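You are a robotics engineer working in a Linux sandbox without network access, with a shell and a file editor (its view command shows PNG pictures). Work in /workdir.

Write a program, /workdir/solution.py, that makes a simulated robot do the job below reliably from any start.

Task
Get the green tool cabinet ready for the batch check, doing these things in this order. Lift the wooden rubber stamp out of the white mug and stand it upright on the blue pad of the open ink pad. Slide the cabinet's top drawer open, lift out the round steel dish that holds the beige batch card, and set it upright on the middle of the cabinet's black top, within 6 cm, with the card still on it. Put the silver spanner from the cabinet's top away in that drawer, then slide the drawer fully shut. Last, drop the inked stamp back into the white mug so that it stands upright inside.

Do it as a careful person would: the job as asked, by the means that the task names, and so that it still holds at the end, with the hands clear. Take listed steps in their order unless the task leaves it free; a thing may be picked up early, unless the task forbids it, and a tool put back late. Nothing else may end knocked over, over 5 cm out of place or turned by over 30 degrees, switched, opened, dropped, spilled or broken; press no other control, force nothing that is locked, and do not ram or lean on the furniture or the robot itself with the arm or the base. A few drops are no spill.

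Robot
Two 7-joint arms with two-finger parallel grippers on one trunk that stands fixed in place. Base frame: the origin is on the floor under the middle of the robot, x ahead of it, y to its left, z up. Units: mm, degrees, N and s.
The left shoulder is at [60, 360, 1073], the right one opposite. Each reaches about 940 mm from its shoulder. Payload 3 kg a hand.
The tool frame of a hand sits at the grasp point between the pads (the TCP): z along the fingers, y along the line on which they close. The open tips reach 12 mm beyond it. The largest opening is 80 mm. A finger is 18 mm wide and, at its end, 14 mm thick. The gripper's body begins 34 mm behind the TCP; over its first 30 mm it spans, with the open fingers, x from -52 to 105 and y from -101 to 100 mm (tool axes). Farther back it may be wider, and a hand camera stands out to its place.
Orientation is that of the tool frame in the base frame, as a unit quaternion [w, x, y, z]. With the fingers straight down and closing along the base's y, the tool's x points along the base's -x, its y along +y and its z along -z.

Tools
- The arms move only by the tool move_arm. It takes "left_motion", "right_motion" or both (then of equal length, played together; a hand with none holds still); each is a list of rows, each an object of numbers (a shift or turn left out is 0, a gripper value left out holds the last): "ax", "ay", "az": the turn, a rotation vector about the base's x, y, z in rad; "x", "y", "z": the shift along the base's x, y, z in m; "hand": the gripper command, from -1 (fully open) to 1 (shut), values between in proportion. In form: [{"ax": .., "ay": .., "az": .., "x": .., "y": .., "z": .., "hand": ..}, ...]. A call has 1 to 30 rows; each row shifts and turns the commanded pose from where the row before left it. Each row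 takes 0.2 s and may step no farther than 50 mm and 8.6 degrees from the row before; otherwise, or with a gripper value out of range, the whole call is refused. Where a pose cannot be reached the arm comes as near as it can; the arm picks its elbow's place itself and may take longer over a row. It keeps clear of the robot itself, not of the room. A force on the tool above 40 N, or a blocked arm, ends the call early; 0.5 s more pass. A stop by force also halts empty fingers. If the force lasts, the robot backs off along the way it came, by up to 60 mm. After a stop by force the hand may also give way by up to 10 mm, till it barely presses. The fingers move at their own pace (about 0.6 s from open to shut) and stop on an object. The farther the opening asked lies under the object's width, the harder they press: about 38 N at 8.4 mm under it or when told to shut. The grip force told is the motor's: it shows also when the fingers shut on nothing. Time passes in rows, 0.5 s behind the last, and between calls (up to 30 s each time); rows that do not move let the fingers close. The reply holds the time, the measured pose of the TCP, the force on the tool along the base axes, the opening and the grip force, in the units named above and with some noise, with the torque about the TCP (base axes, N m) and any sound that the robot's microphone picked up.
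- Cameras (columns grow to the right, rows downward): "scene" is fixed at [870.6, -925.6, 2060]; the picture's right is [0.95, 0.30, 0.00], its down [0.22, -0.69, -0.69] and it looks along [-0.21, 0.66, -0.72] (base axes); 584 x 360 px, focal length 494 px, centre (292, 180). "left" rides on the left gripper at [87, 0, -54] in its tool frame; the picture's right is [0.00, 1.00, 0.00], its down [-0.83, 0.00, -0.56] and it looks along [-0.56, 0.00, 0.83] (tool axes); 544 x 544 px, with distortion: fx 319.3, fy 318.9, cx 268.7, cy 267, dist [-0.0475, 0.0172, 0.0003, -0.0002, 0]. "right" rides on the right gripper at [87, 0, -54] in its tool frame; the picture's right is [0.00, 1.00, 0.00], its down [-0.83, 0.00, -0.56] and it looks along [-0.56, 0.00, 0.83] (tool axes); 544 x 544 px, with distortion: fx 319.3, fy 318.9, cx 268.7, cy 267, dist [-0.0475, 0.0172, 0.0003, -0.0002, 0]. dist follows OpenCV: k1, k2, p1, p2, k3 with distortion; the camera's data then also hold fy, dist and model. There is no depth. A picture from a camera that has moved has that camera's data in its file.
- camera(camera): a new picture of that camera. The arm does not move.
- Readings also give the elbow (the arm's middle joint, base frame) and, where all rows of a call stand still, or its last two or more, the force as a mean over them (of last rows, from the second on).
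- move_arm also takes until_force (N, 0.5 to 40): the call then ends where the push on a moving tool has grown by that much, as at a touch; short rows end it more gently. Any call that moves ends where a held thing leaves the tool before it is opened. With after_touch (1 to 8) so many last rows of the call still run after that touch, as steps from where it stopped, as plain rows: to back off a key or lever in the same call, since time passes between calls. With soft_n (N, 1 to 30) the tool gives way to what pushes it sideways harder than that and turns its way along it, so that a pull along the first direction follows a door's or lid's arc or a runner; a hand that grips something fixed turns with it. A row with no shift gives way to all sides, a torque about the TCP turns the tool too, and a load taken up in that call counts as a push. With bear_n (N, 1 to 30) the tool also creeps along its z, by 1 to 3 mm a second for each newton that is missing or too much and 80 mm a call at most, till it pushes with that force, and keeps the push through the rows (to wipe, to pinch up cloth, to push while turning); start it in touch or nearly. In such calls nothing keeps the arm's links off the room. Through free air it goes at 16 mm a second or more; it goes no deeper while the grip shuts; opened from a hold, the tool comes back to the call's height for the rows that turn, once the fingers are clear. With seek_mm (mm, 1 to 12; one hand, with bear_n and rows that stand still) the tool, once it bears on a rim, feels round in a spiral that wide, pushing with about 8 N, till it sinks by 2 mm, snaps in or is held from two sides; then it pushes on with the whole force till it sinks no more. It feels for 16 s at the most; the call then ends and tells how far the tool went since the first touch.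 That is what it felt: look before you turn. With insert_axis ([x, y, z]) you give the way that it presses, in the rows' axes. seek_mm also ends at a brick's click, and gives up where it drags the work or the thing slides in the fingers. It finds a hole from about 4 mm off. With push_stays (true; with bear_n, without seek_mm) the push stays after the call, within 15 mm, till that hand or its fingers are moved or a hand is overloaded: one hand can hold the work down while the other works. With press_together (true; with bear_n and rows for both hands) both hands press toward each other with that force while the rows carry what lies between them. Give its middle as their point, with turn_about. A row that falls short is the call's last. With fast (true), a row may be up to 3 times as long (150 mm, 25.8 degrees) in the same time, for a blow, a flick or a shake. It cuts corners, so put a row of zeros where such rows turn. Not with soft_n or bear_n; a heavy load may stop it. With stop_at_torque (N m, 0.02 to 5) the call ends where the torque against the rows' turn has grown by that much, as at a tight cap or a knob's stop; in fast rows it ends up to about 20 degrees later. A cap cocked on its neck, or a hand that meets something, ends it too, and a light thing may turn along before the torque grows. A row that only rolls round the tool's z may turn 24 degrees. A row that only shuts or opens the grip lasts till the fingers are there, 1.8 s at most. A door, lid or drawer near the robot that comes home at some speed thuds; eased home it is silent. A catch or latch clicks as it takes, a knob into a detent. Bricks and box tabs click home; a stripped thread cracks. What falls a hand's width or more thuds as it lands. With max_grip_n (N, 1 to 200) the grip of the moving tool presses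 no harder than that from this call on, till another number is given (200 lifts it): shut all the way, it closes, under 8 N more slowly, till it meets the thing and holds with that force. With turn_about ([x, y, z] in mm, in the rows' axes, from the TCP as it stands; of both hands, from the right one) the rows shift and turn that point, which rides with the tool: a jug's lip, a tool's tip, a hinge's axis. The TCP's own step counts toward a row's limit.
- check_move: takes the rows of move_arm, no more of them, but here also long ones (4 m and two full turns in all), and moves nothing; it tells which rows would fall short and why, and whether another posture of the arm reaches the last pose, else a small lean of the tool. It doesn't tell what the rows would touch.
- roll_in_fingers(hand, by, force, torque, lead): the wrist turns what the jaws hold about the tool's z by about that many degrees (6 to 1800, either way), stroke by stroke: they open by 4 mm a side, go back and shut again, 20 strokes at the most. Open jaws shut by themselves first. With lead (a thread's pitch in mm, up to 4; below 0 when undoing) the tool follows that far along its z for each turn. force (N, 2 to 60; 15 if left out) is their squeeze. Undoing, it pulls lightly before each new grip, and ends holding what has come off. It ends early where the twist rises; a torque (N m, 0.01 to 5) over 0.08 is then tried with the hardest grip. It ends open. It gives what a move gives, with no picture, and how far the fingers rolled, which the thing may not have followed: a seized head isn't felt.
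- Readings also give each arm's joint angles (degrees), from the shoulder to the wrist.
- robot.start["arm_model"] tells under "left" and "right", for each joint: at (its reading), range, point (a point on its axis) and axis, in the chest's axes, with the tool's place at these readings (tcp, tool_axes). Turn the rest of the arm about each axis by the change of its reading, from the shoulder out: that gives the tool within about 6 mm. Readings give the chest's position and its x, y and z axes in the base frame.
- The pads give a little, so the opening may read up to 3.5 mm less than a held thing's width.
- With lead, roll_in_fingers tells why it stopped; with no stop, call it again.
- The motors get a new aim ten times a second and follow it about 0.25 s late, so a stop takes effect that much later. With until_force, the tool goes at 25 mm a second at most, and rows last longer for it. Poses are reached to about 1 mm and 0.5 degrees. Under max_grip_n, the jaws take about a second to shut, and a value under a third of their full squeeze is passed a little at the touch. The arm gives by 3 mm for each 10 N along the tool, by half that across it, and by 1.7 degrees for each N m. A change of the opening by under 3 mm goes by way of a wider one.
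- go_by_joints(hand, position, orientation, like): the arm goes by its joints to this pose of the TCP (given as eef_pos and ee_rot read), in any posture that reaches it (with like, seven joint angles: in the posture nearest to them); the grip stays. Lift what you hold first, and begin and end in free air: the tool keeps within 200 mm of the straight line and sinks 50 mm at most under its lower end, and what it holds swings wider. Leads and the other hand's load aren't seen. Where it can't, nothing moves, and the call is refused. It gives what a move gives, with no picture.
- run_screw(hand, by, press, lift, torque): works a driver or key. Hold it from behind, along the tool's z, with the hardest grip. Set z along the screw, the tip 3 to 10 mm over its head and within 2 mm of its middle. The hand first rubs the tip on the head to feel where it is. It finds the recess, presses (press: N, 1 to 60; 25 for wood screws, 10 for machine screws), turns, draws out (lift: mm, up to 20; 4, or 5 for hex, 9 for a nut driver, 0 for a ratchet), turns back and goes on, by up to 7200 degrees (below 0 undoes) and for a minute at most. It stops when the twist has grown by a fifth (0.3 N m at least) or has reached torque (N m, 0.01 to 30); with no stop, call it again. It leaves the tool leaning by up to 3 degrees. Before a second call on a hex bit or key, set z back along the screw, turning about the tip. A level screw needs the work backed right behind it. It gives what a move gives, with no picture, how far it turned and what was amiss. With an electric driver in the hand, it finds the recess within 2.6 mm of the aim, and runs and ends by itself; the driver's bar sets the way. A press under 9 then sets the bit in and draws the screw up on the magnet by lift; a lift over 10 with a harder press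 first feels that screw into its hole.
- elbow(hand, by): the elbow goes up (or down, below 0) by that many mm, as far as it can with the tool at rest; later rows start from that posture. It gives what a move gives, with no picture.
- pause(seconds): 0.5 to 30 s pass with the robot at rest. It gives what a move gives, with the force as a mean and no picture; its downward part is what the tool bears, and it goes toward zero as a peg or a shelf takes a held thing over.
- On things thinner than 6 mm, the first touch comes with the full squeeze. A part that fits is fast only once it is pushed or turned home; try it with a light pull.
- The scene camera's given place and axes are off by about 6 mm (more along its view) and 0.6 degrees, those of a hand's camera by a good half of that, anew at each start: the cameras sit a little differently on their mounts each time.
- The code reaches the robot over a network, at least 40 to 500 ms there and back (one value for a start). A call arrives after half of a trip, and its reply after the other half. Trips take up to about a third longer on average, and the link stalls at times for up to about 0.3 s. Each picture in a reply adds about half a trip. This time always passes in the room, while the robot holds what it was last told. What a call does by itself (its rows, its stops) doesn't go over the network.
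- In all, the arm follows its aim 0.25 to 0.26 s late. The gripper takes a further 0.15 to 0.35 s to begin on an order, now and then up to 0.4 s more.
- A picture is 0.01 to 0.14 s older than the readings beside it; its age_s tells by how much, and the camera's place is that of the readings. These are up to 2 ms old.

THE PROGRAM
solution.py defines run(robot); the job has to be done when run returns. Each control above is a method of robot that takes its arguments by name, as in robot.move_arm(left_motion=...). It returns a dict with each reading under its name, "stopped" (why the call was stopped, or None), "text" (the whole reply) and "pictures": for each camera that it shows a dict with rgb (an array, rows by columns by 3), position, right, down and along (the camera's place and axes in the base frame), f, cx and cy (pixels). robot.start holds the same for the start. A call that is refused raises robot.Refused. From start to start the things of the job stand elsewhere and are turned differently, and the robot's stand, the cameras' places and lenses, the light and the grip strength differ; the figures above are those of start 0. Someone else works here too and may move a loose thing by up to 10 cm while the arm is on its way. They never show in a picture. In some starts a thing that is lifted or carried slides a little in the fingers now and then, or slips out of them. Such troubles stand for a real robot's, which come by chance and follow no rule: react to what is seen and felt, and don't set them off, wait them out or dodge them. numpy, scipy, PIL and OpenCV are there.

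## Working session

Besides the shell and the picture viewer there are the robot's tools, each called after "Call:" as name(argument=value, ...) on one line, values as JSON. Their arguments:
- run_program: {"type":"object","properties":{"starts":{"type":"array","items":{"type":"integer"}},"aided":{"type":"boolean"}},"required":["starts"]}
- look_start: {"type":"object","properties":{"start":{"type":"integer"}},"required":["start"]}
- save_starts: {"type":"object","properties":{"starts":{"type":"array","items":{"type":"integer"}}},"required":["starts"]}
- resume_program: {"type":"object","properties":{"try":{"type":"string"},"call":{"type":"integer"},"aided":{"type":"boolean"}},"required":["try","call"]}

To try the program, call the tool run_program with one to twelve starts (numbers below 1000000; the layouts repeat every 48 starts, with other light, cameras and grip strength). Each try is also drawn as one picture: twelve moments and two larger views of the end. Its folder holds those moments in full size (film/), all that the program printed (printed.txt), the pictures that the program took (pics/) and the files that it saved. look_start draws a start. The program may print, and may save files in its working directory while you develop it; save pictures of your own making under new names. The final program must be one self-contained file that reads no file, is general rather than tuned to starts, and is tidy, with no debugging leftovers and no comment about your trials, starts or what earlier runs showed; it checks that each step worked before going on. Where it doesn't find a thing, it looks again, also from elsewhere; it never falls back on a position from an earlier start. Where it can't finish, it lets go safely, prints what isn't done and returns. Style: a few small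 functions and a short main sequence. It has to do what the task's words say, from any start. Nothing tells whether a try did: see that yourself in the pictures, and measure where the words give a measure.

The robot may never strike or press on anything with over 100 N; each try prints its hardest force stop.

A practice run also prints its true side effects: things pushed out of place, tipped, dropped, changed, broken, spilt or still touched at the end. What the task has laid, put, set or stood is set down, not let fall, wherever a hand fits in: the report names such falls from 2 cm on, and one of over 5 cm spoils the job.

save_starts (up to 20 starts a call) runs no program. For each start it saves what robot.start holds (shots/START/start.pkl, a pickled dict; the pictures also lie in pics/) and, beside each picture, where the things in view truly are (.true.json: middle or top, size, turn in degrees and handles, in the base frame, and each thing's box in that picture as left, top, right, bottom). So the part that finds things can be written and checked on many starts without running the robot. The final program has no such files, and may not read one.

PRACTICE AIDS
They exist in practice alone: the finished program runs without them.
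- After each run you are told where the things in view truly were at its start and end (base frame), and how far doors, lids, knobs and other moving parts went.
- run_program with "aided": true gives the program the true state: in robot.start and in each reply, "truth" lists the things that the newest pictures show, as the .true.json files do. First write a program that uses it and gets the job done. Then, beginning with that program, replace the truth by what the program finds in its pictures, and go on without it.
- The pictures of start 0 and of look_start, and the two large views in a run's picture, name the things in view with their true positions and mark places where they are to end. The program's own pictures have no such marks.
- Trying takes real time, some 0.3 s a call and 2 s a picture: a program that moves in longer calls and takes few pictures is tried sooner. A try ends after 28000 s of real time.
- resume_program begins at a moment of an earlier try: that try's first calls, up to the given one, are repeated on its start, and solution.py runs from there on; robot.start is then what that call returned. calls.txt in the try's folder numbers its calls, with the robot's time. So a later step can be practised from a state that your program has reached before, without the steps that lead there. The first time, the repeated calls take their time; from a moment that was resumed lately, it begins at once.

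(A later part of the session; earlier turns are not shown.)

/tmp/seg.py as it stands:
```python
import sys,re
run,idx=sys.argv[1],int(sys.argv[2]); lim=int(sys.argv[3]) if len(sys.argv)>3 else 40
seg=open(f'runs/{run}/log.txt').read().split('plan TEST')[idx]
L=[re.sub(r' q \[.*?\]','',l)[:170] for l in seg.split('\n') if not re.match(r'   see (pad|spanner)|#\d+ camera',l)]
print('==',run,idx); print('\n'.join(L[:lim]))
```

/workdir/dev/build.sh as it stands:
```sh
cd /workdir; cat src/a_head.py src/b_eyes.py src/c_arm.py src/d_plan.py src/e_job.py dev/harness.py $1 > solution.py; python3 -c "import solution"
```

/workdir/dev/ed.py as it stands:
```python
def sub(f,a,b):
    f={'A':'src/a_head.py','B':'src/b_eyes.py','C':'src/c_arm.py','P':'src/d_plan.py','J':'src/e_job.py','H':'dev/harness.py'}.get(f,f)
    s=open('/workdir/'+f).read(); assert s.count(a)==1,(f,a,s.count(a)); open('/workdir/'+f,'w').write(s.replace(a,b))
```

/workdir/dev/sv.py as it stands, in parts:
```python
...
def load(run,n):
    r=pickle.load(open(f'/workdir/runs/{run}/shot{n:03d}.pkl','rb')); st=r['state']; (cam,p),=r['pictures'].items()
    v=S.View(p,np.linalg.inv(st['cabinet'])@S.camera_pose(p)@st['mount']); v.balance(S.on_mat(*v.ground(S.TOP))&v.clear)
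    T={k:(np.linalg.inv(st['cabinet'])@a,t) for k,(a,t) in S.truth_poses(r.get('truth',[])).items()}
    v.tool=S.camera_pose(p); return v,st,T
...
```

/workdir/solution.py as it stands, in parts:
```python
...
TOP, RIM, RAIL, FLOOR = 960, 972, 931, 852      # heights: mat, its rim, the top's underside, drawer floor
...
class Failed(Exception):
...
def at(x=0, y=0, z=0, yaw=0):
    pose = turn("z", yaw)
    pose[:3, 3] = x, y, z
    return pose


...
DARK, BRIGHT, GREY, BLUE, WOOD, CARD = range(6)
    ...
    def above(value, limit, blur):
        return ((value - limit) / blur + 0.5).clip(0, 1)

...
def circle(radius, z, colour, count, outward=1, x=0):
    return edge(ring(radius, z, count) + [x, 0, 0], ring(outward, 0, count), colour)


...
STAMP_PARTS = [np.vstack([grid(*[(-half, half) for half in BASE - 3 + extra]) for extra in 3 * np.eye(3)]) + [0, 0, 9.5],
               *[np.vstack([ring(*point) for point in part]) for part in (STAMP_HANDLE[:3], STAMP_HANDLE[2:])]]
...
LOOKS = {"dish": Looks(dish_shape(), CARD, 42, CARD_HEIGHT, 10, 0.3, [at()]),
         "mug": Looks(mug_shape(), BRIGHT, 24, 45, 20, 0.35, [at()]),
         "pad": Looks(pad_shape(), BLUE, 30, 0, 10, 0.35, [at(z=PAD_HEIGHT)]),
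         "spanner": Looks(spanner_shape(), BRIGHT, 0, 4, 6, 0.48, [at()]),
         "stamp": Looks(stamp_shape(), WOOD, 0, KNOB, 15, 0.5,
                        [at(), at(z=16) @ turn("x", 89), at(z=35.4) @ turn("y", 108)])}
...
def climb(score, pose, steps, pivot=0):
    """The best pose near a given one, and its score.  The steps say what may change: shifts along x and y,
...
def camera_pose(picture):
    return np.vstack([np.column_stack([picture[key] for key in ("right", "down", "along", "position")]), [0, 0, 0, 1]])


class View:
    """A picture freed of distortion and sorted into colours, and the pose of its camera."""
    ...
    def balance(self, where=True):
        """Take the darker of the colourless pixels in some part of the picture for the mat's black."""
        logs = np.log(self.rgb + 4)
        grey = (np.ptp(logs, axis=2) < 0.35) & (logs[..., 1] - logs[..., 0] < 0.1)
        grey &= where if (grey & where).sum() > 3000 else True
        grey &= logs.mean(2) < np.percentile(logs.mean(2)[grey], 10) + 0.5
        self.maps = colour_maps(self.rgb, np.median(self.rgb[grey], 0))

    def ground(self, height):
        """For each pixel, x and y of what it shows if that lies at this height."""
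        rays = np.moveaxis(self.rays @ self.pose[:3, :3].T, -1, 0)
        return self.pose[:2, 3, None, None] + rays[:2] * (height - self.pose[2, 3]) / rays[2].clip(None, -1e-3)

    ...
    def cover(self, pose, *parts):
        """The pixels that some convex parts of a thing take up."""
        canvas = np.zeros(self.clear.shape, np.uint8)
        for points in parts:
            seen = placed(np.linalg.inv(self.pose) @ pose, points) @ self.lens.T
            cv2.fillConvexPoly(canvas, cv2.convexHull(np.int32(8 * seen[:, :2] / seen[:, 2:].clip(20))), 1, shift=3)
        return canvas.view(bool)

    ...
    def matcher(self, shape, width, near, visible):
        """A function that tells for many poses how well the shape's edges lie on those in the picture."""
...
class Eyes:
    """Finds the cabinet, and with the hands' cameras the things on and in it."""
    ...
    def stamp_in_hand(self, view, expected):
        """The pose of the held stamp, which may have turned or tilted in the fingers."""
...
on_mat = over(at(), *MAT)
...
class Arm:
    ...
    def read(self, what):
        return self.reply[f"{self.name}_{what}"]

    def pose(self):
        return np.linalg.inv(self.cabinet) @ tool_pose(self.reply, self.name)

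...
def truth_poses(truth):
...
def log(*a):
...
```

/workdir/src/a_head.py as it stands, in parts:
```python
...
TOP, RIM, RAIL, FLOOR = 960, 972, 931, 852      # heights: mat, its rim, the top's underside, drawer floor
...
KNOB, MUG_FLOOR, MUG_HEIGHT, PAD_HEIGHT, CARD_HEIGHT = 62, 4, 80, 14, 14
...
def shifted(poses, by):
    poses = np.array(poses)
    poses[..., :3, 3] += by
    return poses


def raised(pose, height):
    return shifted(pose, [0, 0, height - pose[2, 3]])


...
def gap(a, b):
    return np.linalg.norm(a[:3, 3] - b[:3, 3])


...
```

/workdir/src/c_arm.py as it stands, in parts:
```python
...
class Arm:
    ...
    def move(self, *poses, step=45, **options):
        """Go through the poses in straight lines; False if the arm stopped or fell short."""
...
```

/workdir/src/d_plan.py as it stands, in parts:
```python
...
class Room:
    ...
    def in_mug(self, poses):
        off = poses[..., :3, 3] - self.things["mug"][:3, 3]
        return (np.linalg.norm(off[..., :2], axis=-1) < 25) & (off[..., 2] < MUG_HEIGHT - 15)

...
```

Call:
run_program(starts=[500,20,499,502], aided=true)

```text
start 500: the program ran to its end; ended at 649 s after 395 calls; force stops 0; side effects: none; picture: runs/041_start500/film.png
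truly, at the start (base frame, mm): rubber stamp middle [898.0, -49.0, 1003.0], turned 45.0 degrees; ink pad top [815.0, 306.0, 974.0], turned 101.0 degrees; top tool cabinet drawer middle [756.0, 49.0, 872.0], slid to 0.0 (shut 0.0, open 375.0); tool cabinet top top [826.0, 119.0, 960.0], turned -45.0 degrees; spanner middle [583.0, 160.0, 964.0], turned 121.0 degrees; enamel mug middle [909.0, -39.0, 1000.0], turned 45.0 degrees
truly, at the end (base frame, mm): rubber stamp middle [883.0, -62.0, 1003.0], turned -44.0 degrees; ink pad top [815.0, 306.0, 974.0], turned 101.0 degrees; top tool cabinet drawer middle [756.0, 49.0, 872.0], slid to 0.0 (shut 0.0, open 375.0); tool cabinet top top [826.0, 119.0, 960.0], turned -45.0 degrees; spanner middle [583.0, 160.0, 964.0], turned 121.0 degrees; enamel mug middle [894.0, -53.0, 1000.0], turned 39.0 degrees
truly, parts that move: top tool cabinet drawer slides from 0 (shut) to 375 (open) mm: 0 at the start, 0 to 0 on the way, 0 at the end; second tool cabinet drawer slides from 0 (shut) to 375 (open) mm: 0 at the start, 0 to 0 on the way, 0 at the end; third tool cabinet drawer slides from 0 (shut) to 375 (open) mm: 0 at the start, 0 to 0 on the way, 0 at the end; fourth tool cabinet drawer slides from 0 (shut) to 375 (open) mm: 0 at the start, 0 to 0 on the way, 0 at the end
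r40:0/1/t0 r48:2/24/t0 r40:4/8/t0 redo r40:5/1/t0 r48:1/1/t0 r40:2/1/t0 r32:1/3/t0 r32:0/1/t0 r48:1/0/t0 redo redo r48:4/1/t0

start 20: the program ran to its end; ended at 474 s after 374 calls; force stops 0; side effects: none; picture: runs/041_start20/film.png
truly, at the start (base frame, mm): rubber stamp middle [898.0, -50.0, 1003.0], turned 45.0 degrees; ink pad top [815.0, 305.0, 974.0], turned 101.0 degrees; top tool cabinet drawer middle [756.0, 49.0, 872.0], slid to 0.0 (shut 0.0, open 375.0); tool cabinet top top [826.0, 119.0, 960.0], turned -45.0 degrees; spanner middle [583.0, 160.0, 964.0], turned 121.0 degrees; enamel mug middle [909.0, -39.0, 1000.0], turned 45.0 degrees
truly, at the end (base frame, mm): rubber stamp middle [890.0, -28.0, 1003.0], turned 48.0 degrees; ink pad top [815.0, 305.0, 974.0], turned 101.0 degrees; top tool cabinet drawer middle [756.0, 49.0, 872.0], slid to 0.0 (shut 0.0, open 375.0); tool cabinet top top [826.0, 119.0, 960.0], turned -45.0 degrees; spanner middle [583.0, 160.0, 964.0], turned 121.0 degrees; enamel mug middle [903.0, -16.0, 1000.0], turned 46.0 degrees
truly, parts that move: top tool cabinet drawer slides from 0 (shut) to 375 (open) mm: 0 at the start, 0 to 0 on the way, 0 at the end; second tool cabinet drawer slides from 0 (shut) to 375 (open) mm: 0 at the start, 0 to 0 on the way, 0 at the end; third tool cabinet drawer slides from 0 (shut) to 375 (open) mm: 0 at the start, 0 to 0 on the way, 0 at the end; fourth tool cabinet drawer slides from 0 (shut) to 375 (open) mm: 0 at the start, 0 to 0 on the way, 0 at the end
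r40:0/0/t0 redo redo r48:4/0/t0 r40:3/0/t0 r48:1/0/t0 r40:4/0/t0 r40:4/6/t0 r40:4/0/t0 r48:2/0/t0 FELL redo r40:1/2/t0 r48:1/0/t0

start 499: the program ran to its end; ended at 645 s after 431 calls; force stops 0; side effects: none; picture: runs/041_start499/film.png
truly, at the start (base frame, mm): rubber stamp middle [791.0, 340.0, 1003.0], turned 45.0 degrees; ink pad top [705.0, 738.0, 974.0], turned 117.0 degrees; top tool cabinet drawer middle [685.0, 402.0, 872.0], slid to 0.0 (shut 0.0, open 375.0); tool cabinet top top [755.0, 472.0, 960.0], turned -45.0 degrees; spanner middle [668.0, 527.0, 964.0], turned 41.0 degrees; enamel mug middle [802.0, 351.0, 1000.0], turned 45.0 degrees
truly, at the end (base frame, mm): rubber stamp middle [799.0, 339.0, 1003.0], turned -29.0 degrees; ink pad top [705.0, 738.0, 974.0], turned 117.0 degrees; top tool cabinet drawer middle [685.0, 402.0, 872.0], slid to 0.0 (shut 0.0, open 375.0); spanner middle [668.0, 527.0, 964.0], turned 41.0 degrees; enamel mug middle [806.0, 351.0, 1000.0], turned 52.0 degrees
truly, parts that move: top tool cabinet drawer slides from 0 (shut) to 375 (open) mm: 0 at the start, 0 to 0 on the way, 0 at the end; second tool cabinet drawer slides from 0 (shut) to 375 (open) mm: 0 at the start, 0 to 0 on the way, 0 at the end; third tool cabinet drawer slides from 0 (shut) to 375 (open) mm: 0 at the start, 0 to 0 on the way, 0 at the end
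l40:3/0/t0 redo l40:1/0/t0 l48:1/1/t0 l40:3/1/t0 l48:1/0/t0 l32:0/0/t0 redo l0:0/1/t0 l48:2/0/t0 redo l40:2/0/t0 redo l48:1/9/t0

start 502: the program ran to its end; ended at 877 s after 506 calls; force stops 0; side effects: none; picture: runs/041_start502/film.png
truly, at the start (base frame, mm): rubber stamp middle [820.0, 312.0, 1003.0], turned 45.0 degrees; ink pad top [606.0, 658.0, 974.0], turned -114.0 degrees; top tool cabinet drawer middle [685.0, 402.0, 872.0], slid to 0.0 (shut 0.0, open 375.0); tool cabinet top top [755.0, 472.0, 960.0], turned -45.0 degrees; spanner middle [639.0, 412.0, 964.0], turned 153.0 degrees; enamel mug middle [830.0, 322.0, 1000.0], turned 45.0 degrees
truly, at the end (base frame, mm): rubber stamp middle [832.0, 305.0, 1003.0], turned 43.0 degrees; ink pad top [606.0, 658.0, 974.0], turned -114.0 degrees; top tool cabinet drawer middle [685.0, 402.0, 872.0], slid to 0.0 (shut 0.0, open 375.0); tool cabinet top top [755.0, 472.0, 960.0], turned -45.0 degrees; spanner middle [639.0, 412.0, 964.0], turned 153.0 degrees; enamel mug middle [840.0, 315.0, 1000.0], turned 48.0 degrees; ink pad middle [639.0, 643.0, 968.0], turned -114.0 degrees
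truly, parts that move: top tool cabinet drawer slides from 0 (shut) to 375 (open) mm: 0 at the start, 0 to 0 on the way, 0 at the end; second tool cabinet drawer slides from 0 (shut) to 375 (open) mm: 0 at the start, 0 to 0 on the way, 0 at the end; third tool cabinet drawer slides from 0 (shut) to 375 (open) mm: 0 at the start, 0 to 0 on the way, 0 at the end
l40:0/1/t0 l48:2/3/t0 l40:0/0/t0 l48:1/0/t0 redo l40:1/1/t0 l48:0/4/t0 l32:3/0/t0 redo redo l48:1/2/t0 l40:2/0/t0 redo l48:1/0/t0 redo
```

```bash
cd /workdir; grep -h "TRAIL" runs/041_start500/log.txt | head -4; grep -h TRAIL runs/041_start20/log.txt | sed -n 6p; grep -h TRAIL runs/041_start499/log.txt | tail -1; python /tmp/seg.py 041_start500 2 32 | tail -20; python /tmp/seg.py 041_start500 3 34 | tail -14;  python /tmp/seg.py 041_start499 12 34 | tail -14; grep -c "out of reach" runs/04[01]_start*/log.txt
```

```text
plan TRAIL above [ -67 -169] t0 down [ -67 -169] t0 open [ -67 -170] t0 away [ -67 -170] t0
plan TRAIL above [ -70 -169] t0 down [ -70 -170] t0 away [ -70 -170] t0
plan TRAIL above [ -70 -170] t0 down [ -91 -159] t0 open [ -91 -159] t0 away [ -91 -159] t0
plan TRAIL above [ -91 -162] t0 down [ -84 -166] t0 open [ -84 -166] t0 away [ -84 -166] t0
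plan TRAIL above [ -70 -162] t0 down [ -68 -161] t0 away [ -68 -161] t0
plan TRAIL above [ -65 -122] t0 down [ -65 -122] t0 open [ -65 -122] t0 away [ -65 -122] t0
#36 76.7 R move 7  [ -69.7 -170.3 1124.3] F [0 0 0] w 29.6
   held stamp! 0.93 [ -68 -168 1051] y-25 err [ 1.2  1.8 -0.5]
#38 80.5 R move 6  [ -95.2  -19.9 1138.2] F [ 0  0 -1] w 29.6
   held stamp! 0.93 [ -97  -21 1064] y1 err [-0.5  1.  -1.4]
   see mug! 0.74 [ -70 -168  960] y-2 err [-0.7  1.6 -0. ]
#40 84.1 R move 6  [ -68.  -166.7 1129.6] F [1 0 0] w 29.6
   held stamp! 0.93 [ -69 -167 1055] y0 err [-0.1  0.7 -1.2]
#42 86.6 R move 2  [ -68.1 -166.9 1129.7] F [0 0 0] w 29.6
#43 89.5 R move 18 3 [ -68.2 -167.7 1104. ] F [0 0 0] w 29.6 stopped in row 7 (right hand): touch
early 51.21341411561743
#44 91.5 R move 3  [ -69.1 -166.5 1129.6] F [0 0 0] w 29.6
plan TRAIL above [ -70 -169] t0 down [ -70 -170] t0 away [ -70 -170] t0
   held stamp! 0.92 [ -71 -169 1055] y2 err [-1.3 -0.4 -1. ]
#46 95.3 R move 6  [ -92.   -19.9 1140.1] F [ 1 -1 -1] w 29.6
   held stamp! 0.93 [ -92  -19 1065] y0 err [-0.2  1.1 -2. ]
   see mug! 0.73 [ -70 -168  960] y-1 err [ 0.1  2.5 -0. ]
#48 98.6 R move 6  [ -67.4 -165.7 1127.9] F [-1  0 -1] w 29.6
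   held stamp! 0.93 [ -69 -167 1053] y-1 err [-0.4  0.7 -1.5]
#50 101.0 R move 2  [ -66.5 -164.1 1128.8] F [ 0 -1  0] w 29.6
#51 106.6 R move 18 3 [ -70.3 -167.8 1056. ] F [-1  0  0] w 29.0 stopped in row 18 (right hand): touch
   held stamp! 0.92 [ -62  -42 1070] y0 err [ 0.2 -0.2  0.1]
   see mug! 0.49 [ -90 -162  960] y-14 err [ 1.7  0.2 -0. ]
#70 145.0 R move 5  [ -89.  -162.6 1125.5] F [ 0  1 -2] w 29.9
   held stamp! 0.94 [ -91 -162 1055] y0 err [-0.   0.5  0.2]
#72 147.4 R move 2  [ -88.1 -163.9 1125. ] F [0 0 0] w 29.9
#73 152.6 R move 18 3 [ -86.2 -163.3 1046.5] F [ 0  0 -1] w 29.9
early 2.2433347403122186
#74 154.6 R move 1  [ -86.2 -163.3 1046.6] F [0 0 0] w 36.0
#75 156.6 R move 3  [ -86.8 -163.4 1098. ] F [0 0 0] w 36.0
#76 158.0 R move 2  [-132.1 -111.1 1137.1] F [0 0 0] w 36.0
   see mug 0.52 [ -83 -166  960] y-21 err [ 1.2 -0.5 -0. ]
   see stamp! 0.96 [ -81 -164  964] y0 err [ 2.2 -2.3 -0. ]
plan TRAIL above [ -91 -162] t0 down [ -84 -166] t0 open [ -84 -166] t0 away [ -84 -166] t0

#334 620.9 L move 18 3 [ -64.1 -117.2 1103.9] F [0 0 0] w 29.0 stopped in row 7 (left hand): touch
early 52.572452980662476
#335 622.4 L move 3  [ -64.6 -116.7 1127.9] F [2 1 0] w 29.0
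plan TRAIL above [ -63 -114] t0 down [ -65 -122] t0 away [ -65 -122] t0
   held stamp! 0.87 [ -65 -119 1054] y-75 t4 err [-0.7  4.1 -0. ] true [ -64 -123 1054] y-72 t7 tilt 8
#337 625.5 L move 6  [  48.9  -68.7 1143.1] F [0 0 0] w 29.0
   held stamp! 0.90 [  49  -67 1069] y-73 err [-0.6  2.7 -0.8] true [  50  -70 1070] y-71 t3 tilt 4
   see mug! 0.46 [ -64 -121  960] y8 err [0.9 1.  0. ]
#339 628.2 L move 6  [ -65.  -124.2 1127.8] F [ 0  0 -1] w 29.0
   held stamp! 0.89 [ -65 -120 1054] y-74 err [ 0.2  1.5 -0.8]
#341 630.2 L move 2  [ -64.4 -125.2 1127.5] F [-1  0  0] w 29.0
#342 635.1 L move 18 3 [ -63.5 -125.7 1051.2] F [0 0 0] w 29.0
early 0.5710734874027168
#343 636.6 L move 1  [ -63.4 -125.6 1051.4] F [ 0  0 -1] w 35.9
runs/040_start493/log.txt:0
runs/040_start494/log.txt:30
runs/040_start497/log.txt:0
runs/040_start499/log.txt:0
runs/040_start500/log.txt:0
runs/040_start502/log.txt:0
runs/041_start20/log.txt:0
runs/041_start499/log.txt:0
runs/041_start500/log.txt:0
runs/041_start502/log.txt:0
```

```bash
cd /workdir
cat > /tmp/ref.py <<'EOF'
import sys,glob,pickle; sys.path.insert(0,'/workdir')
import numpy as np
from solution import *
rows=[]
for f in sorted(glob.glob('/workdir/runs/04[01]_start*/shot*.pkl')+glob.glob('/workdir/runs/037_start*/shot*.pkl')):
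    r=pickle.load(open(f,'rb')); st=r.get('state')
    if not st or 'mug' not in st['things']: continue
    T=truth_poses(r['truth']); C=np.linalg.inv(st['cabinet'])
    if 'stamp' not in T or 'mug' not in T: continue
    s,m=C@T['stamp'][0],C@T['mug'][0]
    if not (1045<s[2,3]<1065 and np.linalg.norm((s-m)[:2,3])<9): continue
    hand,pic=list(r['pictures'].items())[0]
    rows.append((f,hand,pic,st,s,m))
print(len(rows)); pickle.dump(rows[::2],open('/tmp/above.pkl','wb'))
EOF
python /tmp/ref.py; ls -la /tmp/above.pkl
cat > /tmp/ref2.py <<'EOF'
import sys,pickle; sys.path.insert(0,'/workdir')
import numpy as np, cv2
from solution import *
out=[]
for f,hand,pic,st,s,m in pickle.load(open('/tmp/above.pkl','rb')):
    view=View(pic,np.linalg.inv(st['cabinet'])@camera_pose(pic)@st['mount']); view.balance(on_mat(*view.ground(TOP))&view.clear)
    held=Eyes.stamp_in_hand(None,view,s)
    vis=view.clear&(cv2.dilate(view.maps[WOOD],np.ones((9,9)))<0.5)&~view.cover(held,*STAMP_PARTS)
    est=st['things']['mug']; res=[]
    for shape,steps in ((LOOKS['mug'].shape,[1.5,1.5]),(LOOKS['mug'].shape,[1.5,1.5,2,1]),(circle(40.8,79,BRIGHT,54),[1.5,1.5]),(circle(40.8,79,BRIGHT,54),[1.5,1.5,2,1])):
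        p=est
        for w in (2.5,1.3): p,sc=climb(view.matcher(shape,w,est[:3,3]+[0,0,60],vis),p,steps,79)
        res+= [*((p-held)-(m-s))[:2,3],sc]
    lean=np.degrees(np.arcsin(-view.pose[2,2]))
    out.append([lean,*((est-held)-(m-s))[:2,3],*res,*(held-s)[:2,3]])
o=np.array(out); np.set_printoptions(precision=2,suppress=True,linewidth=200)
for lo,hi in ((0,20),(20,35),(35,90)):
    k=o[(o[:,0]>=lo)&(o[:,0]<hi)]; n=lambda i:np.percentile(np.hypot(k[:,i],k[:,i+1]),[50,90,100]).round(1)
    print('cam pitch',lo,hi,len(k),'now',n(1),'held',n(15)); 
    for j,nm in enumerate(('full xy','full xyz','rim xy','rim xyz')): print('    ',nm,n(3+3*j),'score',np.percentile(k[:,5+3*j],[0,50]).round(2))
EOF
python /tmp/ref2.py
```

```text
299
-rw-r--r-- 1 agent agent 133469795 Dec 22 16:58 /tmp/above.pkl
cam pitch 0 20 42 now [3.2 5.7 8.5] held [1.7 2.7 4. ]
     full xy [1.7 2.7 8.4] score [0.12 0.24]
     full xyz [1.8 2.6 4.2] score [0.19 0.25]
     rim xy [ 1.4  2.2 10.3] score [0.17 0.47]
     rim xyz [ 1.2  2.2 13.5] score [0.21 0.48]
cam pitch 20 35 10 now [2.3 4.5 4.8] held [1.4 2.  3. ]
     full xy [2.1 2.7 3.7] score [0.29 0.33]
     full xyz [2.2 3.1 4.2] score [0.3  0.34]
     rim xy [1.8 2.6 3.2] score [0.41 0.51]
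     rim xyz [1.6 2.8 3.5] score [0.43 0.52]
cam pitch 35 90 98 now [2.2 6.3 8.8] held [1.3 4.1 7.1]
     full xy [ 1.7  4.6 12.9] score [0.09 0.32]
     full xyz [ 1.7  5.3 12.3] score [0.09 0.34]
     rim xy [1.9 4.2 8.5] score [0.18 0.44]
     rim xyz [2.  4.  8.5] score [0.18 0.45]
```

```bash
cd /workdir; cat > /tmp/ref.py <<'EOF'
import sys,glob,pickle,re; sys.path.insert(0,'/workdir')
import numpy as np, cv2
from solution import *
out=[]
for d in sorted(glob.glob('/workdir/runs/04[01]_start*')+glob.glob('/workdir/runs/037_start*')):
    L=open(d+'/log.txt').read().split('\n')
    for i,l in enumerate(L):
        if not l.startswith('early'): continue
        j=max(k for k in range(i) if ' camera ' in L[k]); n=int(L[j].split()[0][1:])
        r=pickle.load(open(d+'/shot%03d.pkl'%n,'rb')); st=r['state']; T=truth_poses(r['truth']); C=np.linalg.inv(st['cabinet'])
        if 'stamp' not in T or 'mug' not in T: continue
        s,m=C@T['stamp'][0],C@T['mug'][0]
        if np.linalg.norm((s-m)[:2,3])>15: continue
        hand,pic=list(r['pictures'].items())[0]
        view=View(pic,np.linalg.inv(st['cabinet'])@camera_pose(pic)@st['mount']); view.balance(on_mat(*view.ground(TOP))&view.clear)
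        held=Eyes.stamp_in_hand(None,view,s)
        vis=view.clear&(cv2.dilate(view.maps[WOOD],np.ones((9,9)))<0.5)&~view.cover(held,*STAMP_PARTS)
        est=st['things']['mug']; res=[]; he=(held@at(z=39)-s@at(z=39))[:2,3]
        for shape,steps in ((LOOKS['mug'].shape,[1.5,1.5]),(circle(40.8,79,BRIGHT,54),[1.5,1.5]),(circle(40.8,79,BRIGHT,54),[1.5,1.5,2,1])):
            p,sc=climb(view.matcher(shape,1.3,est[:3,3]+[0,0,60],vis),est,steps,79)
            res+= [*((p-m)[:2,3]-he),sc]
        out.append([np.degrees(np.arcsin(-view.pose[2,2])),*((est-m)[:2,3]-he),*res,*he,float(l.split()[1])])
o=np.array(out); np.set_printoptions(precision=2,suppress=True,linewidth=200)
for lo,hi in ((0,20),(20,35),(35,90)):
    k=o[(o[:,0]>=lo)&(o[:,0]<hi)]; n=lambda i:np.percentile(np.hypot(k[:,i],k[:,i+1]),[50,90,100]).round(1)
    print('cam pitch',lo,hi,len(k),'now',n(1),'held',n(12),'early>20:',(k[:,-1]>20).sum()); 
    for j,nm in enumerate(('full xy','rim xy','rim xyz')): print('    ',nm,n(3+3*j),'score',np.percentile(k[:,5+3*j],[0,50]).round(2))
EOF
rm /tmp/above.pkl; python /tmp/ref.py
```

```text
cam pitch 0 20 40 now [2.  3.5 4.3] held [1.  1.9 2.5] early>20: 6
     full xy [1.  1.6 2.1] score [0.18 0.24]
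     rim xy [0.7 1.3 1.9] score [0.38 0.48]
     rim xyz [0.8 1.2 1.9] score [0.39 0.48]
cam pitch 20 35 10 now [2.1 3.  4.1] held [1.1 1.6 1.8] early>20: 0
     full xy [1.4 2.2 2.4] score [0.27 0.36]
     rim xy [0.8 1.5 1.5] score [0.44 0.52]
     rim xyz [1.  1.6 1.7] score [0.47 0.53]
cam pitch 35 90 91 now [1.6 2.9 4.1] held [0.9 2.6 3.8] early>20: 9
     full xy [1.3 2.6 4.1] score [0.1  0.33]
     rim xy [1.8 2.9 3.8] score [0.18 0.46]
     rim xyz [1.7 2.8 3.6] score [0.19 0.48]
```

```bash
cd /workdir; for d in runs/037_start* runs/04[01]_start*; do grep -B5 -A3 -E "^early [2-9][0-9]" $d/log.txt | grep -E "held|early|move" | sed -E 's/ q \[[^]]*\]//; s/stopped in row//; s/ F \[[^]]*\]//' | cut -c1-120 | sed "s/^/${d#runs/} /"; done | head -100
```

```text
040_start494 #223 359.1 L move 6  [ -63.8 -152.7 1125.1] w 29.6
040_start494    held stamp! 0.88 [ -67 -151 1052] y0 err [ 1.8 -1.  -1.6]
040_start494 #225 360.9 L move 2  [ -63.8 -152.4 1125.7] w 29.6
040_start494 #226 363.2 L move 18 3 [ -67.  -152.4 1101.9] w 29.5  8 (left hand): touch
040_start494 early 51.25877513694292
040_start494 #227 364.5 L move 3  [ -65.3 -150.6 1127.2] w 29.5
040_start494    held stamp! 0.87 [ -70 -148 1055] y-1 err [ 4.2 -2.9 -1.7] WRONG true [ -75 -145 1056] y3 t5 tilt 4
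040_start499 #59 115.7 L move 6  [ -64.  -113.7 1126.7] w 28.5
040_start499    held stamp! 0.79 [ -62 -113 1053] y-149 err [-3.   4.4 -0.5] WRONG true [ -59 -117 1053] y157 t5 tilt 5
040_start499 #61 117.6 L move 2  [ -65.1 -113.5 1128.5] w 28.7
040_start499 #62 120.0 L move 18 3 [ -65.5 -114.5 1102.2] w 28.7  8 (left hand): touch
040_start499 early 50.17739146726649
040_start499 #63 121.2 L move 3  [ -65.5 -113.5 1127.2] w 28.7
040_start499    held stamp! 0.78 [ -60 -113 1052] y-149 err [-0.5  3.8 -1.7] true [ -59 -116 1054] y156 t5 tilt 6
040_start499 #69 139.2 L move 30  [ -63.8 -114.6 1130.4] w 28.3
040_start499    held stamp! 0.80 [ -61 -113 1055] y-151 err [-0.4  6.1 -2.5] WRONG true [ -61 -119 1057] y156 t5 tilt 5
040_start499 #71 141.1 L move 2  [ -63.4 -116.4 1129.7] w 28.3
040_start499 #72 143.4 L move 18 3 [ -62.8 -116.  1106.1] w 28.3  7 (left hand): touch
040_start499 early 52.35170515977446
040_start499 #73 144.7 L move 3  [ -63.  -115.3 1129.4] w 28.3
040_start499    held stamp! 0.78 [ -59 -116 1056] y-148 err [-2.1  6.3 -1.7] WRONG true [ -57 -123 1057] y157 t8 tilt 7
040_start499 #77 151.5 L move 6  [ -62.8 -114.3 1127.9] w 28.3
040_start499    held stamp! 0.78 [ -58 -113 1051] y-148 err [-3.2  5.9 -4.6] WRONG true [ -55 -119 1055] y157 t8 tilt 7
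040_start499 #79 153.4 L move 2  [ -63.8 -114.2 1130.7] w 28.3
040_start499 #80 155.9 L move 18 3 [ -63.5 -116.2 1101.7] w 28.3  8 (left hand): touch
040_start499 early 46.57773395156548
040_start499 #81 157.2 L move 3  [ -64.7 -116.1 1131.5] w 28.3
040_start499    held stamp! 0.78 [ -58 -115 1056] y-149 err [ 0.6  7.  -2. ] WRONG true [ -59 -122 1058] y155 t8 tilt 7
040_start500 #172 337.2 R move 6  [ -74.1 -158.  1128.4] w 29.7
040_start500    held stamp! 0.88 [ -75 -160 1055] y78 err [-4.5  1.  -0.3] true [ -70 -161 1055] y-117 tilt 4
040_start500 #174 340.1 R move 3  [ -71.7 -159.8 1127.6] w 29.7
040_start500 #175 342.4 R move 18 3 [ -72.2 -157.9 1106.6] w 29.7  7 (right hand): touch
040_start500 early 54.90453561600511
040_start500 #176 343.9 R move 3  [ -71.9 -159.  1127.4] w 29.7
040_start500    held stamp! 0.88 [ -71 -160 1055] y-89 err [-7.4 -1.9  0.9] WRONG true [ -64 -158 1054] y-106 t5 tilt 4
040_start502 #46 92.0 L move 5  [ -63.5 -164.  1126.1] w 29.9
040_start502    held stamp! 0.94 [ -64 -162 1054] y0 err [ 0.3  0.5 -0.6]
040_start502 #48 94.5 L move 2  [ -63.7 -164.1 1125.8] w 29.9
040_start502 #49 97.0 L move 18 3 [ -62.2 -162.1 1103. ] w 29.9  7 (left hand): touch
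040_start502 early 53.328415261420474
040_start502 #50 98.5 L move 3  [ -63.9 -161.9 1126.4] w 29.9
040_start502    held stamp! 0.95 [ -62 -164 1055] y0 err [0.8 1.8 0.3] true [ -62 -166 1055] y0 t5 tilt 6
040_start502 #149 291.7 L move 5  [ -55.9 -169.8 1127.8] w 28.8
040_start502    held stamp! 0.95 [ -57 -168 1054] y-75 err [ 0.8 -0.5 -1. ]
040_start502 #151 294.4 L move 2  [ -57.6 -168.9 1127.8] w 28.8
040_start502 #152 296.8 L move 18 3 [ -56.1 -169.4 1105.7] w 28.8  7 (left hand): touch
040_start502 early 53.85452082520216
040_start502 #153 298.4 L move 3  [ -56.6 -168.7 1128.4] w 28.8
040_start502    held stamp! 0.94 [ -56 -168 1054] y-74 err [ 0.9 -0.6 -1.4]
041_start20 #162 263.1 R move 5  [ -66.5 -159.7 1127.9] w 29.8
041_start20    held stamp! 0.93 [ -67 -160 1055] y0 err [-1.6  0.4 -0.9]
041_start20 #164 265.1 R move 2  [ -68.7 -160.2 1127. ] w 29.8
041_start20 #165 267.4 R move 18 3 [ -70.1 -159.8 1101.9] w 29.8  7 (right hand): touch
041_start20 early 51.146618695417445
041_start20 #166 268.6 R move 3  [ -70.1 -161.5 1127.7] w 29.8
041_start20 #170 274.2 R move 4  [ -67.  -161.7 1127.2] w 29.8
041_start20    held stamp! 0.94 [ -68 -161 1055] y-14 err [-1.8 -0.2 -0.9]
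041_start20 #172 276.8 R move 2  [ -65.8 -161.5 1125.8] w 29.8
041_start20 #173 279.0 R move 18 3 [ -65.9 -160.9 1102.8] w 29.8  7 (right hand): touch
041_start20 early 52.686631238251785
041_start20 #174 280.2 R move 3  [ -65.6 -159.3 1128.2] w 29.8
041_start499 #331 616.3 L move 6  [ -65.5 -117.2 1127.2] w 29.0
041_start499    held stamp! 0.87 [ -65 -115 1054] y-75 err [-0.4  2.  -0.2]
041_start499 #333 618.3 L move 2  [ -65.1 -117.2 1126.9] w 29.0
041_start499 #334 620.9 L move 18 3 [ -64.1 -117.2 1103.9] w 29.0  7 (left hand): touch
041_start499 early 52.572452980662476
041_start499 #335 622.4 L move 3  [ -64.6 -116.7 1127.9] w 29.0
041_start500 #40 84.1 R move 6  [ -68.  -166.7 1129.6] w 29.6
041_start500    held stamp! 0.93 [ -69 -167 1055] y0 err [-0.1  0.7 -1.2]
041_start500 #42 86.6 R move 2  [ -68.1 -166.9 1129.7] w 29.6
041_start500 #43 89.5 R move 18 3 [ -68.2 -167.7 1104. ] w 29.6  7 (right hand): touch
041_start500 early 51.21341411561743
041_start500 #44 91.5 R move 3  [ -69.1 -166.5 1129.6] w 29.6
041_start502 #46 118.9 L move 30  [ -70.9 -166.7 1128.7] w 28.2
041_start502    held stamp! 0.92 [ -69 -165 1054] y-150 err [-5.8 -1.5 -3.4] WRONG true [ -64 -163 1057] y-160 t3 tilt 4
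041_start502 #48 121.3 L move 2  [ -71.6 -164.8 1129.8] w 28.2
041_start502 #49 124.4 L move 18 3 [ -71.3 -162.7 1102.9] w 28.2  7 (left hand): touch
041_start502 early 49.91480105323314
041_start502 #50 126.5 L move 3  [ -71.8 -163.  1129.1] w 28.2
041_start502 #183 403.2 L move 6  [ -60.1 -165.1 1127.7] w 29.3
041_start502    held stamp! 0.93 [ -61 -165 1054] y-75 err [ 0.6 -0.4 -0.9]
041_start502 #185 405.9 L move 2  [ -60.2 -164.1 1127.5] w 29.3
041_start502 #186 409.0 L move 18 3 [ -58.9 -163.6 1103.8] w 29.6  7 (left hand): touch
041_start502 early 52.22790673632678
041_start502 #187 411.0 L move 3  [ -59.7 -163.9 1128.2] w 29.6
041_start502 #259 568.2 L move 6  [ -61.9 -167.8 1129.3] w 28.7
041_start502    held stamp! 0.89 [ -62 -171 1055] y3 err [-0.6  2.9 -0. ] true [ -61 -174 1055] y28 t5 tilt 4
041_start502 #261 570.8 L move 2  [ -61.6 -168.1 1128.2] w 28.7
041_start502 #262 573.9 L move 18 3 [ -62.6 -169.9 1104.4] w 28.4  7 (left hand): touch
041_start502 early 52.35547807606513
041_start502 #263 576.1 L move 3  [ -61.8 -167.9 1128.2] w 28.4
041_start502 #267 583.4 L move 6  [ -61.  -169.2 1129.4] w 28.4
041_start502    held stamp! 0.89 [ -62 -172 1055] y0 err [ 0.9  0.5 -0.4] true [ -63 -172 1055] y27 t3 tilt 4
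041_start502 #269 585.9 L move 2  [ -61.5 -168.7 1129. ] w 28.4
041_start502 #270 589.0 L move 18 3 [ -61.8 -170.8 1104. ] w 28.4  7 (left hand): touch
041_start502 early 51.32295512195376
041_start502 #271 591.0 L move 3  [ -62.1 -169.7 1129. ] w 28.4
```

```bash
cd /workdir; python - <<'EOF'
import sys; sys.path.insert(0,'dev')
from ed import sub
sub('J','''        """Lower the held thing till it touches; unless it has met something too early, let go and look at it."""
        goal, _, near, above, view = way
        place = goal @ np.linalg.inv(grip)
        beyond = 2 if FLOOR + 5 < place[2, 3] < RAIL else 12
        if self.room.in_mug(place):                     # any lower, the fingers could catch under the mug's lip
            goal, beyond = shifted(goal, [0, 0, 14]), 0
        if arm.move(above, raised(above, min(above[2, 3], goal[2, 3] + 110)), step=25):
''','''        """Lower the held thing to its place; unless it has met something too early, let go and look at it."""
        goal, _, near, above, view = way
        place, approach = goal @ np.linalg.inv(grip), [raised(above, min(above[2, 3], goal[2, 3] + 110))]
        beyond = 2 if FLOOR + 5 < place[2, 3] < RAIL else 12
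        if self.room.in_mug(place):
            *approach, near = (shifted(near, [0, 0, z]) for z in (4, -3, -4))   # to take up the arm's play first
            goal, beyond = shifted(goal, [0, 0, 14]), 0     # any lower, the fingers could catch under the mug's lip
        if arm.move(above, *approach, step=25):
''')
sub('J','''            pose = self.eyes.stamp_in_hand(view, pose)
''','''            pose = self.eyes.stamp_in_hand(view, pose)
            self.eyes.fit_mouth(view, pose)
''')
sub('B','''        return pose if score > 0.5 else expected
''','''        return pose if score > 0.5 else expected

    def fit_mouth(self, view, stamp):
        """If the stamp is held over the mug, tell the mug's place more closely by its rim."""
        mug = self.room.things["mug"]
        if gap(stamp, mug @ at(z=MUG_HEIGHT)) < 55:
            visible = view.clear & (cv2.dilate(view.maps[WOOD], np.ones((9, 9))) < 0.5) & ~view.cover(stamp, *STAMP_PARTS)
            pose, score = climb(view.matcher(MOUTH, 1.3, stamp[:3, 3], visible), mug, [1.5, 1.5])
            if score > 0.35 and gap(pose, mug) < 6:
                self.room.things["mug"] = pose
''')
sub('B','''def mug_shape():
''','''MOUTH = circle(40.8, 79, BRIGHT, 54)


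def mug_shape():
''')
sub('B','''np.vstack([circle(40.8, 79, BRIGHT, 54), wall, *handle])''','''np.vstack([MOUTH, wall, *handle])''')
EOF
grep -n -A14 "def stamp_in_hand" src/b_eyes.py | head -30; sh dev/build.sh dev/mugtest.py
```

```text
359:    def stamp_in_hand(self, view, expected):
360-        """The pose of the held stamp, which may have turned or tilted in the fingers."""
361-        match, knob = view.stamp_matcher(expected, np.ones_like(view.clear)), expected @ [0, 0, KNOB, 1]
362-
363-        def score_of(poses):
364-            moved, tilted = (poses @ [0, 0, KNOB, 1] - knob) / 60, poses[:, :, 2] - expected[:, 2]
365-            return match(poses) - (moved ** 2 + 0.6 * tilted ** 2).sum(1) + 0.015 * (poses[:, :, 0] @ expected[:, 0] - 1)
366-
367-        seeds = [climb(score_of, expected @ at(yaw=yaw), [2, 2, 15, 2, 8, 8], KNOB) for yaw in (0, -45, 45, 90)]
368-        pose, score = climb(score_of, max(seeds, key=lambda seed: seed[1])[0], [1, 1, 4, 1, 2, 2], KNOB)
369-        log('   held', round(score, 2), pose)
370-        return pose if score > 0.5 else expected
371-
372-    def fit_mouth(self, view, stamp):
373-        """If the stamp is held over the mug, tell the mug's place more closely by its rim."""
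```

Call:
run_program(starts=[500,20,499,502,493,494], aided=true)

```text
start 500: the program ran to its end; ended at 891 s after 531 calls; force stops 0; side effects: none; picture: runs/042_start500/film.png
truly, at the start (base frame, mm): rubber stamp middle [898.0, -49.0, 1003.0], turned 45.0 degrees; ink pad top [815.0, 306.0, 974.0], turned 101.0 degrees; top tool cabinet drawer middle [756.0, 49.0, 872.0], slid to 0.0 (shut 0.0, open 375.0); tool cabinet top top [826.0, 119.0, 960.0], turned -45.0 degrees; spanner middle [583.0, 160.0, 964.0], turned 121.0 degrees; enamel mug middle [909.0, -39.0, 1000.0], turned 45.0 degrees
truly, at the end (base frame, mm): rubber stamp middle [894.0, -18.0, 1003.0], turned -140.0 degrees; ink pad top [815.0, 306.0, 974.0], turned 101.0 degrees; top tool cabinet drawer middle [756.0, 49.0, 872.0], slid to 0.0 (shut 0.0, open 375.0); spanner middle [583.0, 160.0, 964.0], turned 121.0 degrees; enamel mug middle [905.0, -9.0, 1000.0], turned 48.0 degrees
truly, parts that move: top tool cabinet drawer slides from 0 (shut) to 375 (open) mm: 0 at the start, 0 to 0 on the way, 0 at the end; second tool cabinet drawer slides from 0 (shut) to 375 (open) mm: 0 at the start, 0 to 0 on the way, 0 at the end; third tool cabinet drawer slides from 0 (shut) to 375 (open) mm: 0 at the start, 0 to 0 on the way, 0 at the end; fourth tool cabinet drawer slides from 0 (shut) to 375 (open) mm: 0 at the start, 0 to 0 on the way, 0 at the end
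r40:1/0/t0 r48:2/3/t0 r40:0/0/t0 r48:0/0/t0 redo r40:1/1/t0 r48:0/8/t0 r40:0/11/t0 redo r40:1/0/t0 r40:2/1/t0 l48:1/1/t0 r40:3/0/t0 r48:2/0/t0 redo

start 20: the program ran to its end; ended at 422 s after 349 calls; force stops 0; side effects: none; picture: runs/042_start20/film.png
truly, at the start (base frame, mm): rubber stamp middle [898.0, -50.0, 1003.0], turned 45.0 degrees; ink pad top [815.0, 305.0, 974.0], turned 101.0 degrees; top tool cabinet drawer middle [756.0, 49.0, 872.0], slid to 0.0 (shut 0.0, open 375.0); tool cabinet top top [826.0, 119.0, 960.0], turned -45.0 degrees; spanner middle [583.0, 160.0, 964.0], turned 121.0 degrees; enamel mug middle [909.0, -39.0, 1000.0], turned 45.0 degrees
truly, at the end (base frame, mm): rubber stamp middle [888.0, -48.0, 1003.0], turned 61.0 degrees; ink pad top [815.0, 305.0, 974.0], turned 101.0 degrees; top tool cabinet drawer middle [756.0, 49.0, 872.0], slid to 0.0 (shut 0.0, open 375.0); tool cabinet top top [826.0, 119.0, 960.0], turned -45.0 degrees; spanner middle [583.0, 160.0, 964.0], turned 121.0 degrees; enamel mug middle [899.0, -35.0, 1000.0], turned 45.0 degrees
truly, parts that move: top tool cabinet drawer slides from 0 (shut) to 375 (open) mm: 0 at the start, 0 to 0 on the way, 0 at the end; second tool cabinet drawer slides from 0 (shut) to 375 (open) mm: 0 at the start, 0 to 0 on the way, 0 at the end; third tool cabinet drawer slides from 0 (shut) to 375 (open) mm: 0 at the start, 0 to 0 on the way, 0 at the end
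r40:1/0/t0 r48:1/1/t0 r40:1/1/t0 r48:3/0/t0 r40:1/0/t0 r48:3/1/t0 r40:3/1/t0 r40:1/0/t0 r40:1/0/t0 r48:1/1/t0 r40:2/0/t0 r48:4/2/t0

start 499: the program ran to its end; ended at 523 s after 350 calls; force stops 0; side effects: none; picture: runs/042_start499/film.png
truly, at the start (base frame, mm): rubber stamp middle [791.0, 340.0, 1003.0], turned 45.0 degrees; ink pad top [705.0, 738.0, 974.0], turned 117.0 degrees; top tool cabinet drawer middle [685.0, 402.0, 872.0], slid to 0.0 (shut 0.0, open 375.0); tool cabinet top top [755.0, 472.0, 960.0], turned -45.0 degrees; spanner middle [668.0, 527.0, 964.0], turned 41.0 degrees; enamel mug middle [802.0, 351.0, 1000.0], turned 45.0 degrees
truly, at the end (base frame, mm): rubber stamp middle [789.0, 347.0, 1003.0], turned -29.0 degrees; ink pad top [705.0, 738.0, 974.0], turned 117.0 degrees; top tool cabinet drawer middle [685.0, 402.0, 872.0], slid to 0.0 (shut 0.0, open 375.0); spanner middle [668.0, 527.0, 964.0], turned 41.0 degrees; enamel mug middle [800.0, 360.0, 1000.0], turned 45.0 degrees
truly, parts that move: top tool cabinet drawer slides from 0 (shut) to 375 (open) mm: 0 at the start, 0 to 0 on the way, 0 at the end; second tool cabinet drawer slides from 0 (shut) to 375 (open) mm: 0 at the start, 0 to 0 on the way, 0 at the end; third tool cabinet drawer slides from 0 (shut) to 375 (open) mm: 0 at the start, 0 to 0 on the way, 0 at the end
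l40:2/0/t0 l48:3/1/t0 l40:1/1/t0 redo l40:2/0/t0 l48:1/1/t0 redo redo l0:0/2/t0 l48:1/1/t0 l40:1/0/t0 redo l48:2/0/t0

start 502: the program ran to its end; ended at 841 s after 493 calls; force stops 0; side effects: none; picture: runs/042_start502/film.png
truly, at the start (base frame, mm): rubber stamp middle [820.0, 312.0, 1003.0], turned 45.0 degrees; ink pad top [606.0, 658.0, 974.0], turned -114.0 degrees; top tool cabinet drawer middle [685.0, 402.0, 872.0], slid to 0.0 (shut 0.0, open 375.0); tool cabinet top top [755.0, 472.0, 960.0], turned -45.0 degrees; spanner middle [639.0, 412.0, 964.0], turned 153.0 degrees; enamel mug middle [830.0, 322.0, 1000.0], turned 45.0 degrees
truly, at the end (base frame, mm): rubber stamp middle [821.0, 312.0, 1003.0], turned 76.0 degrees; ink pad top [606.0, 658.0, 974.0], turned -114.0 degrees; top tool cabinet drawer middle [685.0, 402.0, 872.0], slid to 0.0 (shut 0.0, open 375.0); tool cabinet top top [755.0, 472.0, 960.0], turned -45.0 degrees; spanner middle [639.0, 412.0, 964.0], turned 153.0 degrees; enamel mug middle [830.0, 322.0, 1000.0], turned 46.0 degrees; ink pad middle [639.0, 643.0, 968.0], turned -114.0 degrees
truly, parts that move: top tool cabinet drawer slides from 0 (shut) to 375 (open) mm: 0 at the start, 0 to 0 on the way, 0 at the end; second tool cabinet drawer slides from 0 (shut) to 375 (open) mm: 0 at the start, 0 to 0 on the way, 0 at the end; third tool cabinet drawer slides from 0 (shut) to 375 (open) mm: 0 at the start, 0 to 0 on the way, 0 at the end
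l40:1/0/t0 l48:2/1/t0 l40:1/0/t0 l48:0/0/t0 redo l40:1/0/t0 redo l48:2/0/t0 redo l32:1/0/t0 l16:1/1/t0 l8:2/2/t0 l48:0/0/t0 l40:1/0/t0 l48:2/0/t0

start 493: the program ran to its end; ended at 496 s after 344 calls; force stops 0; side effects: none; picture: runs/042_start493/film.png
truly, at the start (base frame, mm): rubber stamp middle [850.0, -191.0, 1003.0], turned 0.0 degrees; ink pad top [862.0, 254.0, 974.0], turned -25.0 degrees; top tool cabinet drawer middle [819.0, 50.0, 872.0], slid to 0.0 (shut 0.0, open 375.0); tool cabinet top top [918.0, 50.0, 960.0], turned -90.0 degrees; spanner middle [790.0, 46.0, 964.0], turned -63.0 degrees; enamel mug middle [865.0, -191.0, 1000.0], turned 0.0 degrees
truly, at the end (base frame, mm): rubber stamp middle [868.0, -192.0, 1003.0], turned 75.0 degrees; ink pad top [862.0, 254.0, 974.0], turned -25.0 degrees; top tool cabinet drawer middle [819.0, 50.0, 872.0], slid to 0.0 (shut 0.0, open 375.0); tool cabinet top top [918.0, 50.0, 960.0], turned -90.0 degrees; spanner middle [790.0, 46.0, 964.0], turned -63.0 degrees; enamel mug middle [882.0, -189.0, 1000.0], turned 6.0 degrees; rubber mallet middle [470.0, -728.0, 929.0], turned 85.0 degrees
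truly, parts that move: top tool cabinet drawer slides from 0 (shut) to 375 (open) mm: 0 at the start, 0 to 0 on the way, 0 at the end; second tool cabinet drawer slides from 0 (shut) to 375 (open) mm: 0 at the start, 0 to 0 on the way, 0 at the end; third tool cabinet drawer slides from 0 (shut) to 375 (open) mm: 0 at the start, 0 to 0 on the way, 0 at the end
r40:1/5/t0 redo redo r48:0/1/t0 r40:1/0/t0 r48:4/0/t0 r32:1/1/t0 r16:0/1/t0 r16:1/1/t0 r48:3/0/t0 redo r48:2/10/t0

start 494: the program ran to its end; ended at 603 s after 433 calls; force stops 0; side effects: none; picture: runs/042_start494/film.png
truly, at the start (base frame, mm): rubber stamp middle [750.0, -199.0, 1003.0], turned 0.0 degrees; ink pad top [889.0, 229.0, 974.0], turned -178.0 degrees; top tool cabinet drawer middle [719.0, -50.0, 872.0], slid to 0.0 (shut 0.0, open 375.0); tool cabinet top top [818.0, -50.0, 960.0], turned -90.0 degrees; spanner middle [635.0, -58.0, 964.0], turned 99.0 degrees; enamel mug middle [765.0, -199.0, 1000.0], turned 0.0 degrees; ink pad middle [890.0, 193.0, 968.0], turned -178.0 degrees
truly, at the end (base frame, mm): rubber stamp middle [746.0, -210.0, 1003.0], turned -77.0 degrees; ink pad top [889.0, 229.0, 974.0], turned -178.0 degrees; top tool cabinet drawer middle [719.0, -50.0, 872.0], slid to 0.0 (shut 0.0, open 375.0); tool cabinet top top [818.0, -50.0, 960.0], turned -90.0 degrees; spanner middle [635.0, -58.0, 964.0], turned 99.0 degrees; enamel mug middle [761.0, -211.0, 1000.0], turned 0.0 degrees
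truly, parts that move: top tool cabinet drawer slides from 0 (shut) to 375 (open) mm: 0 at the start, 0 to 0 on the way, 0 at the end; second tool cabinet drawer slides from 0 (shut) to 375 (open) mm: 0 at the start, 0 to 0 on the way, 0 at the end; third tool cabinet drawer slides from 0 (shut) to 375 (open) mm: 0 at the start, 0 to 0 on the way, 0 at the end; fourth tool cabinet drawer slides from 0 (shut) to 375 (open) mm: 0 at the start, 0 to 0 on the way, 0 at the end
r40:0/0/t0 l48:1/2/t0 r40:3/0/t0 r48:1/9/t0 redo r40:2/0/t0 r48:1/0/t0 redo r32:1/0/t0 r16:0/1/t0 redo redo r40:5/1/t0 l48:2/0/t0
```

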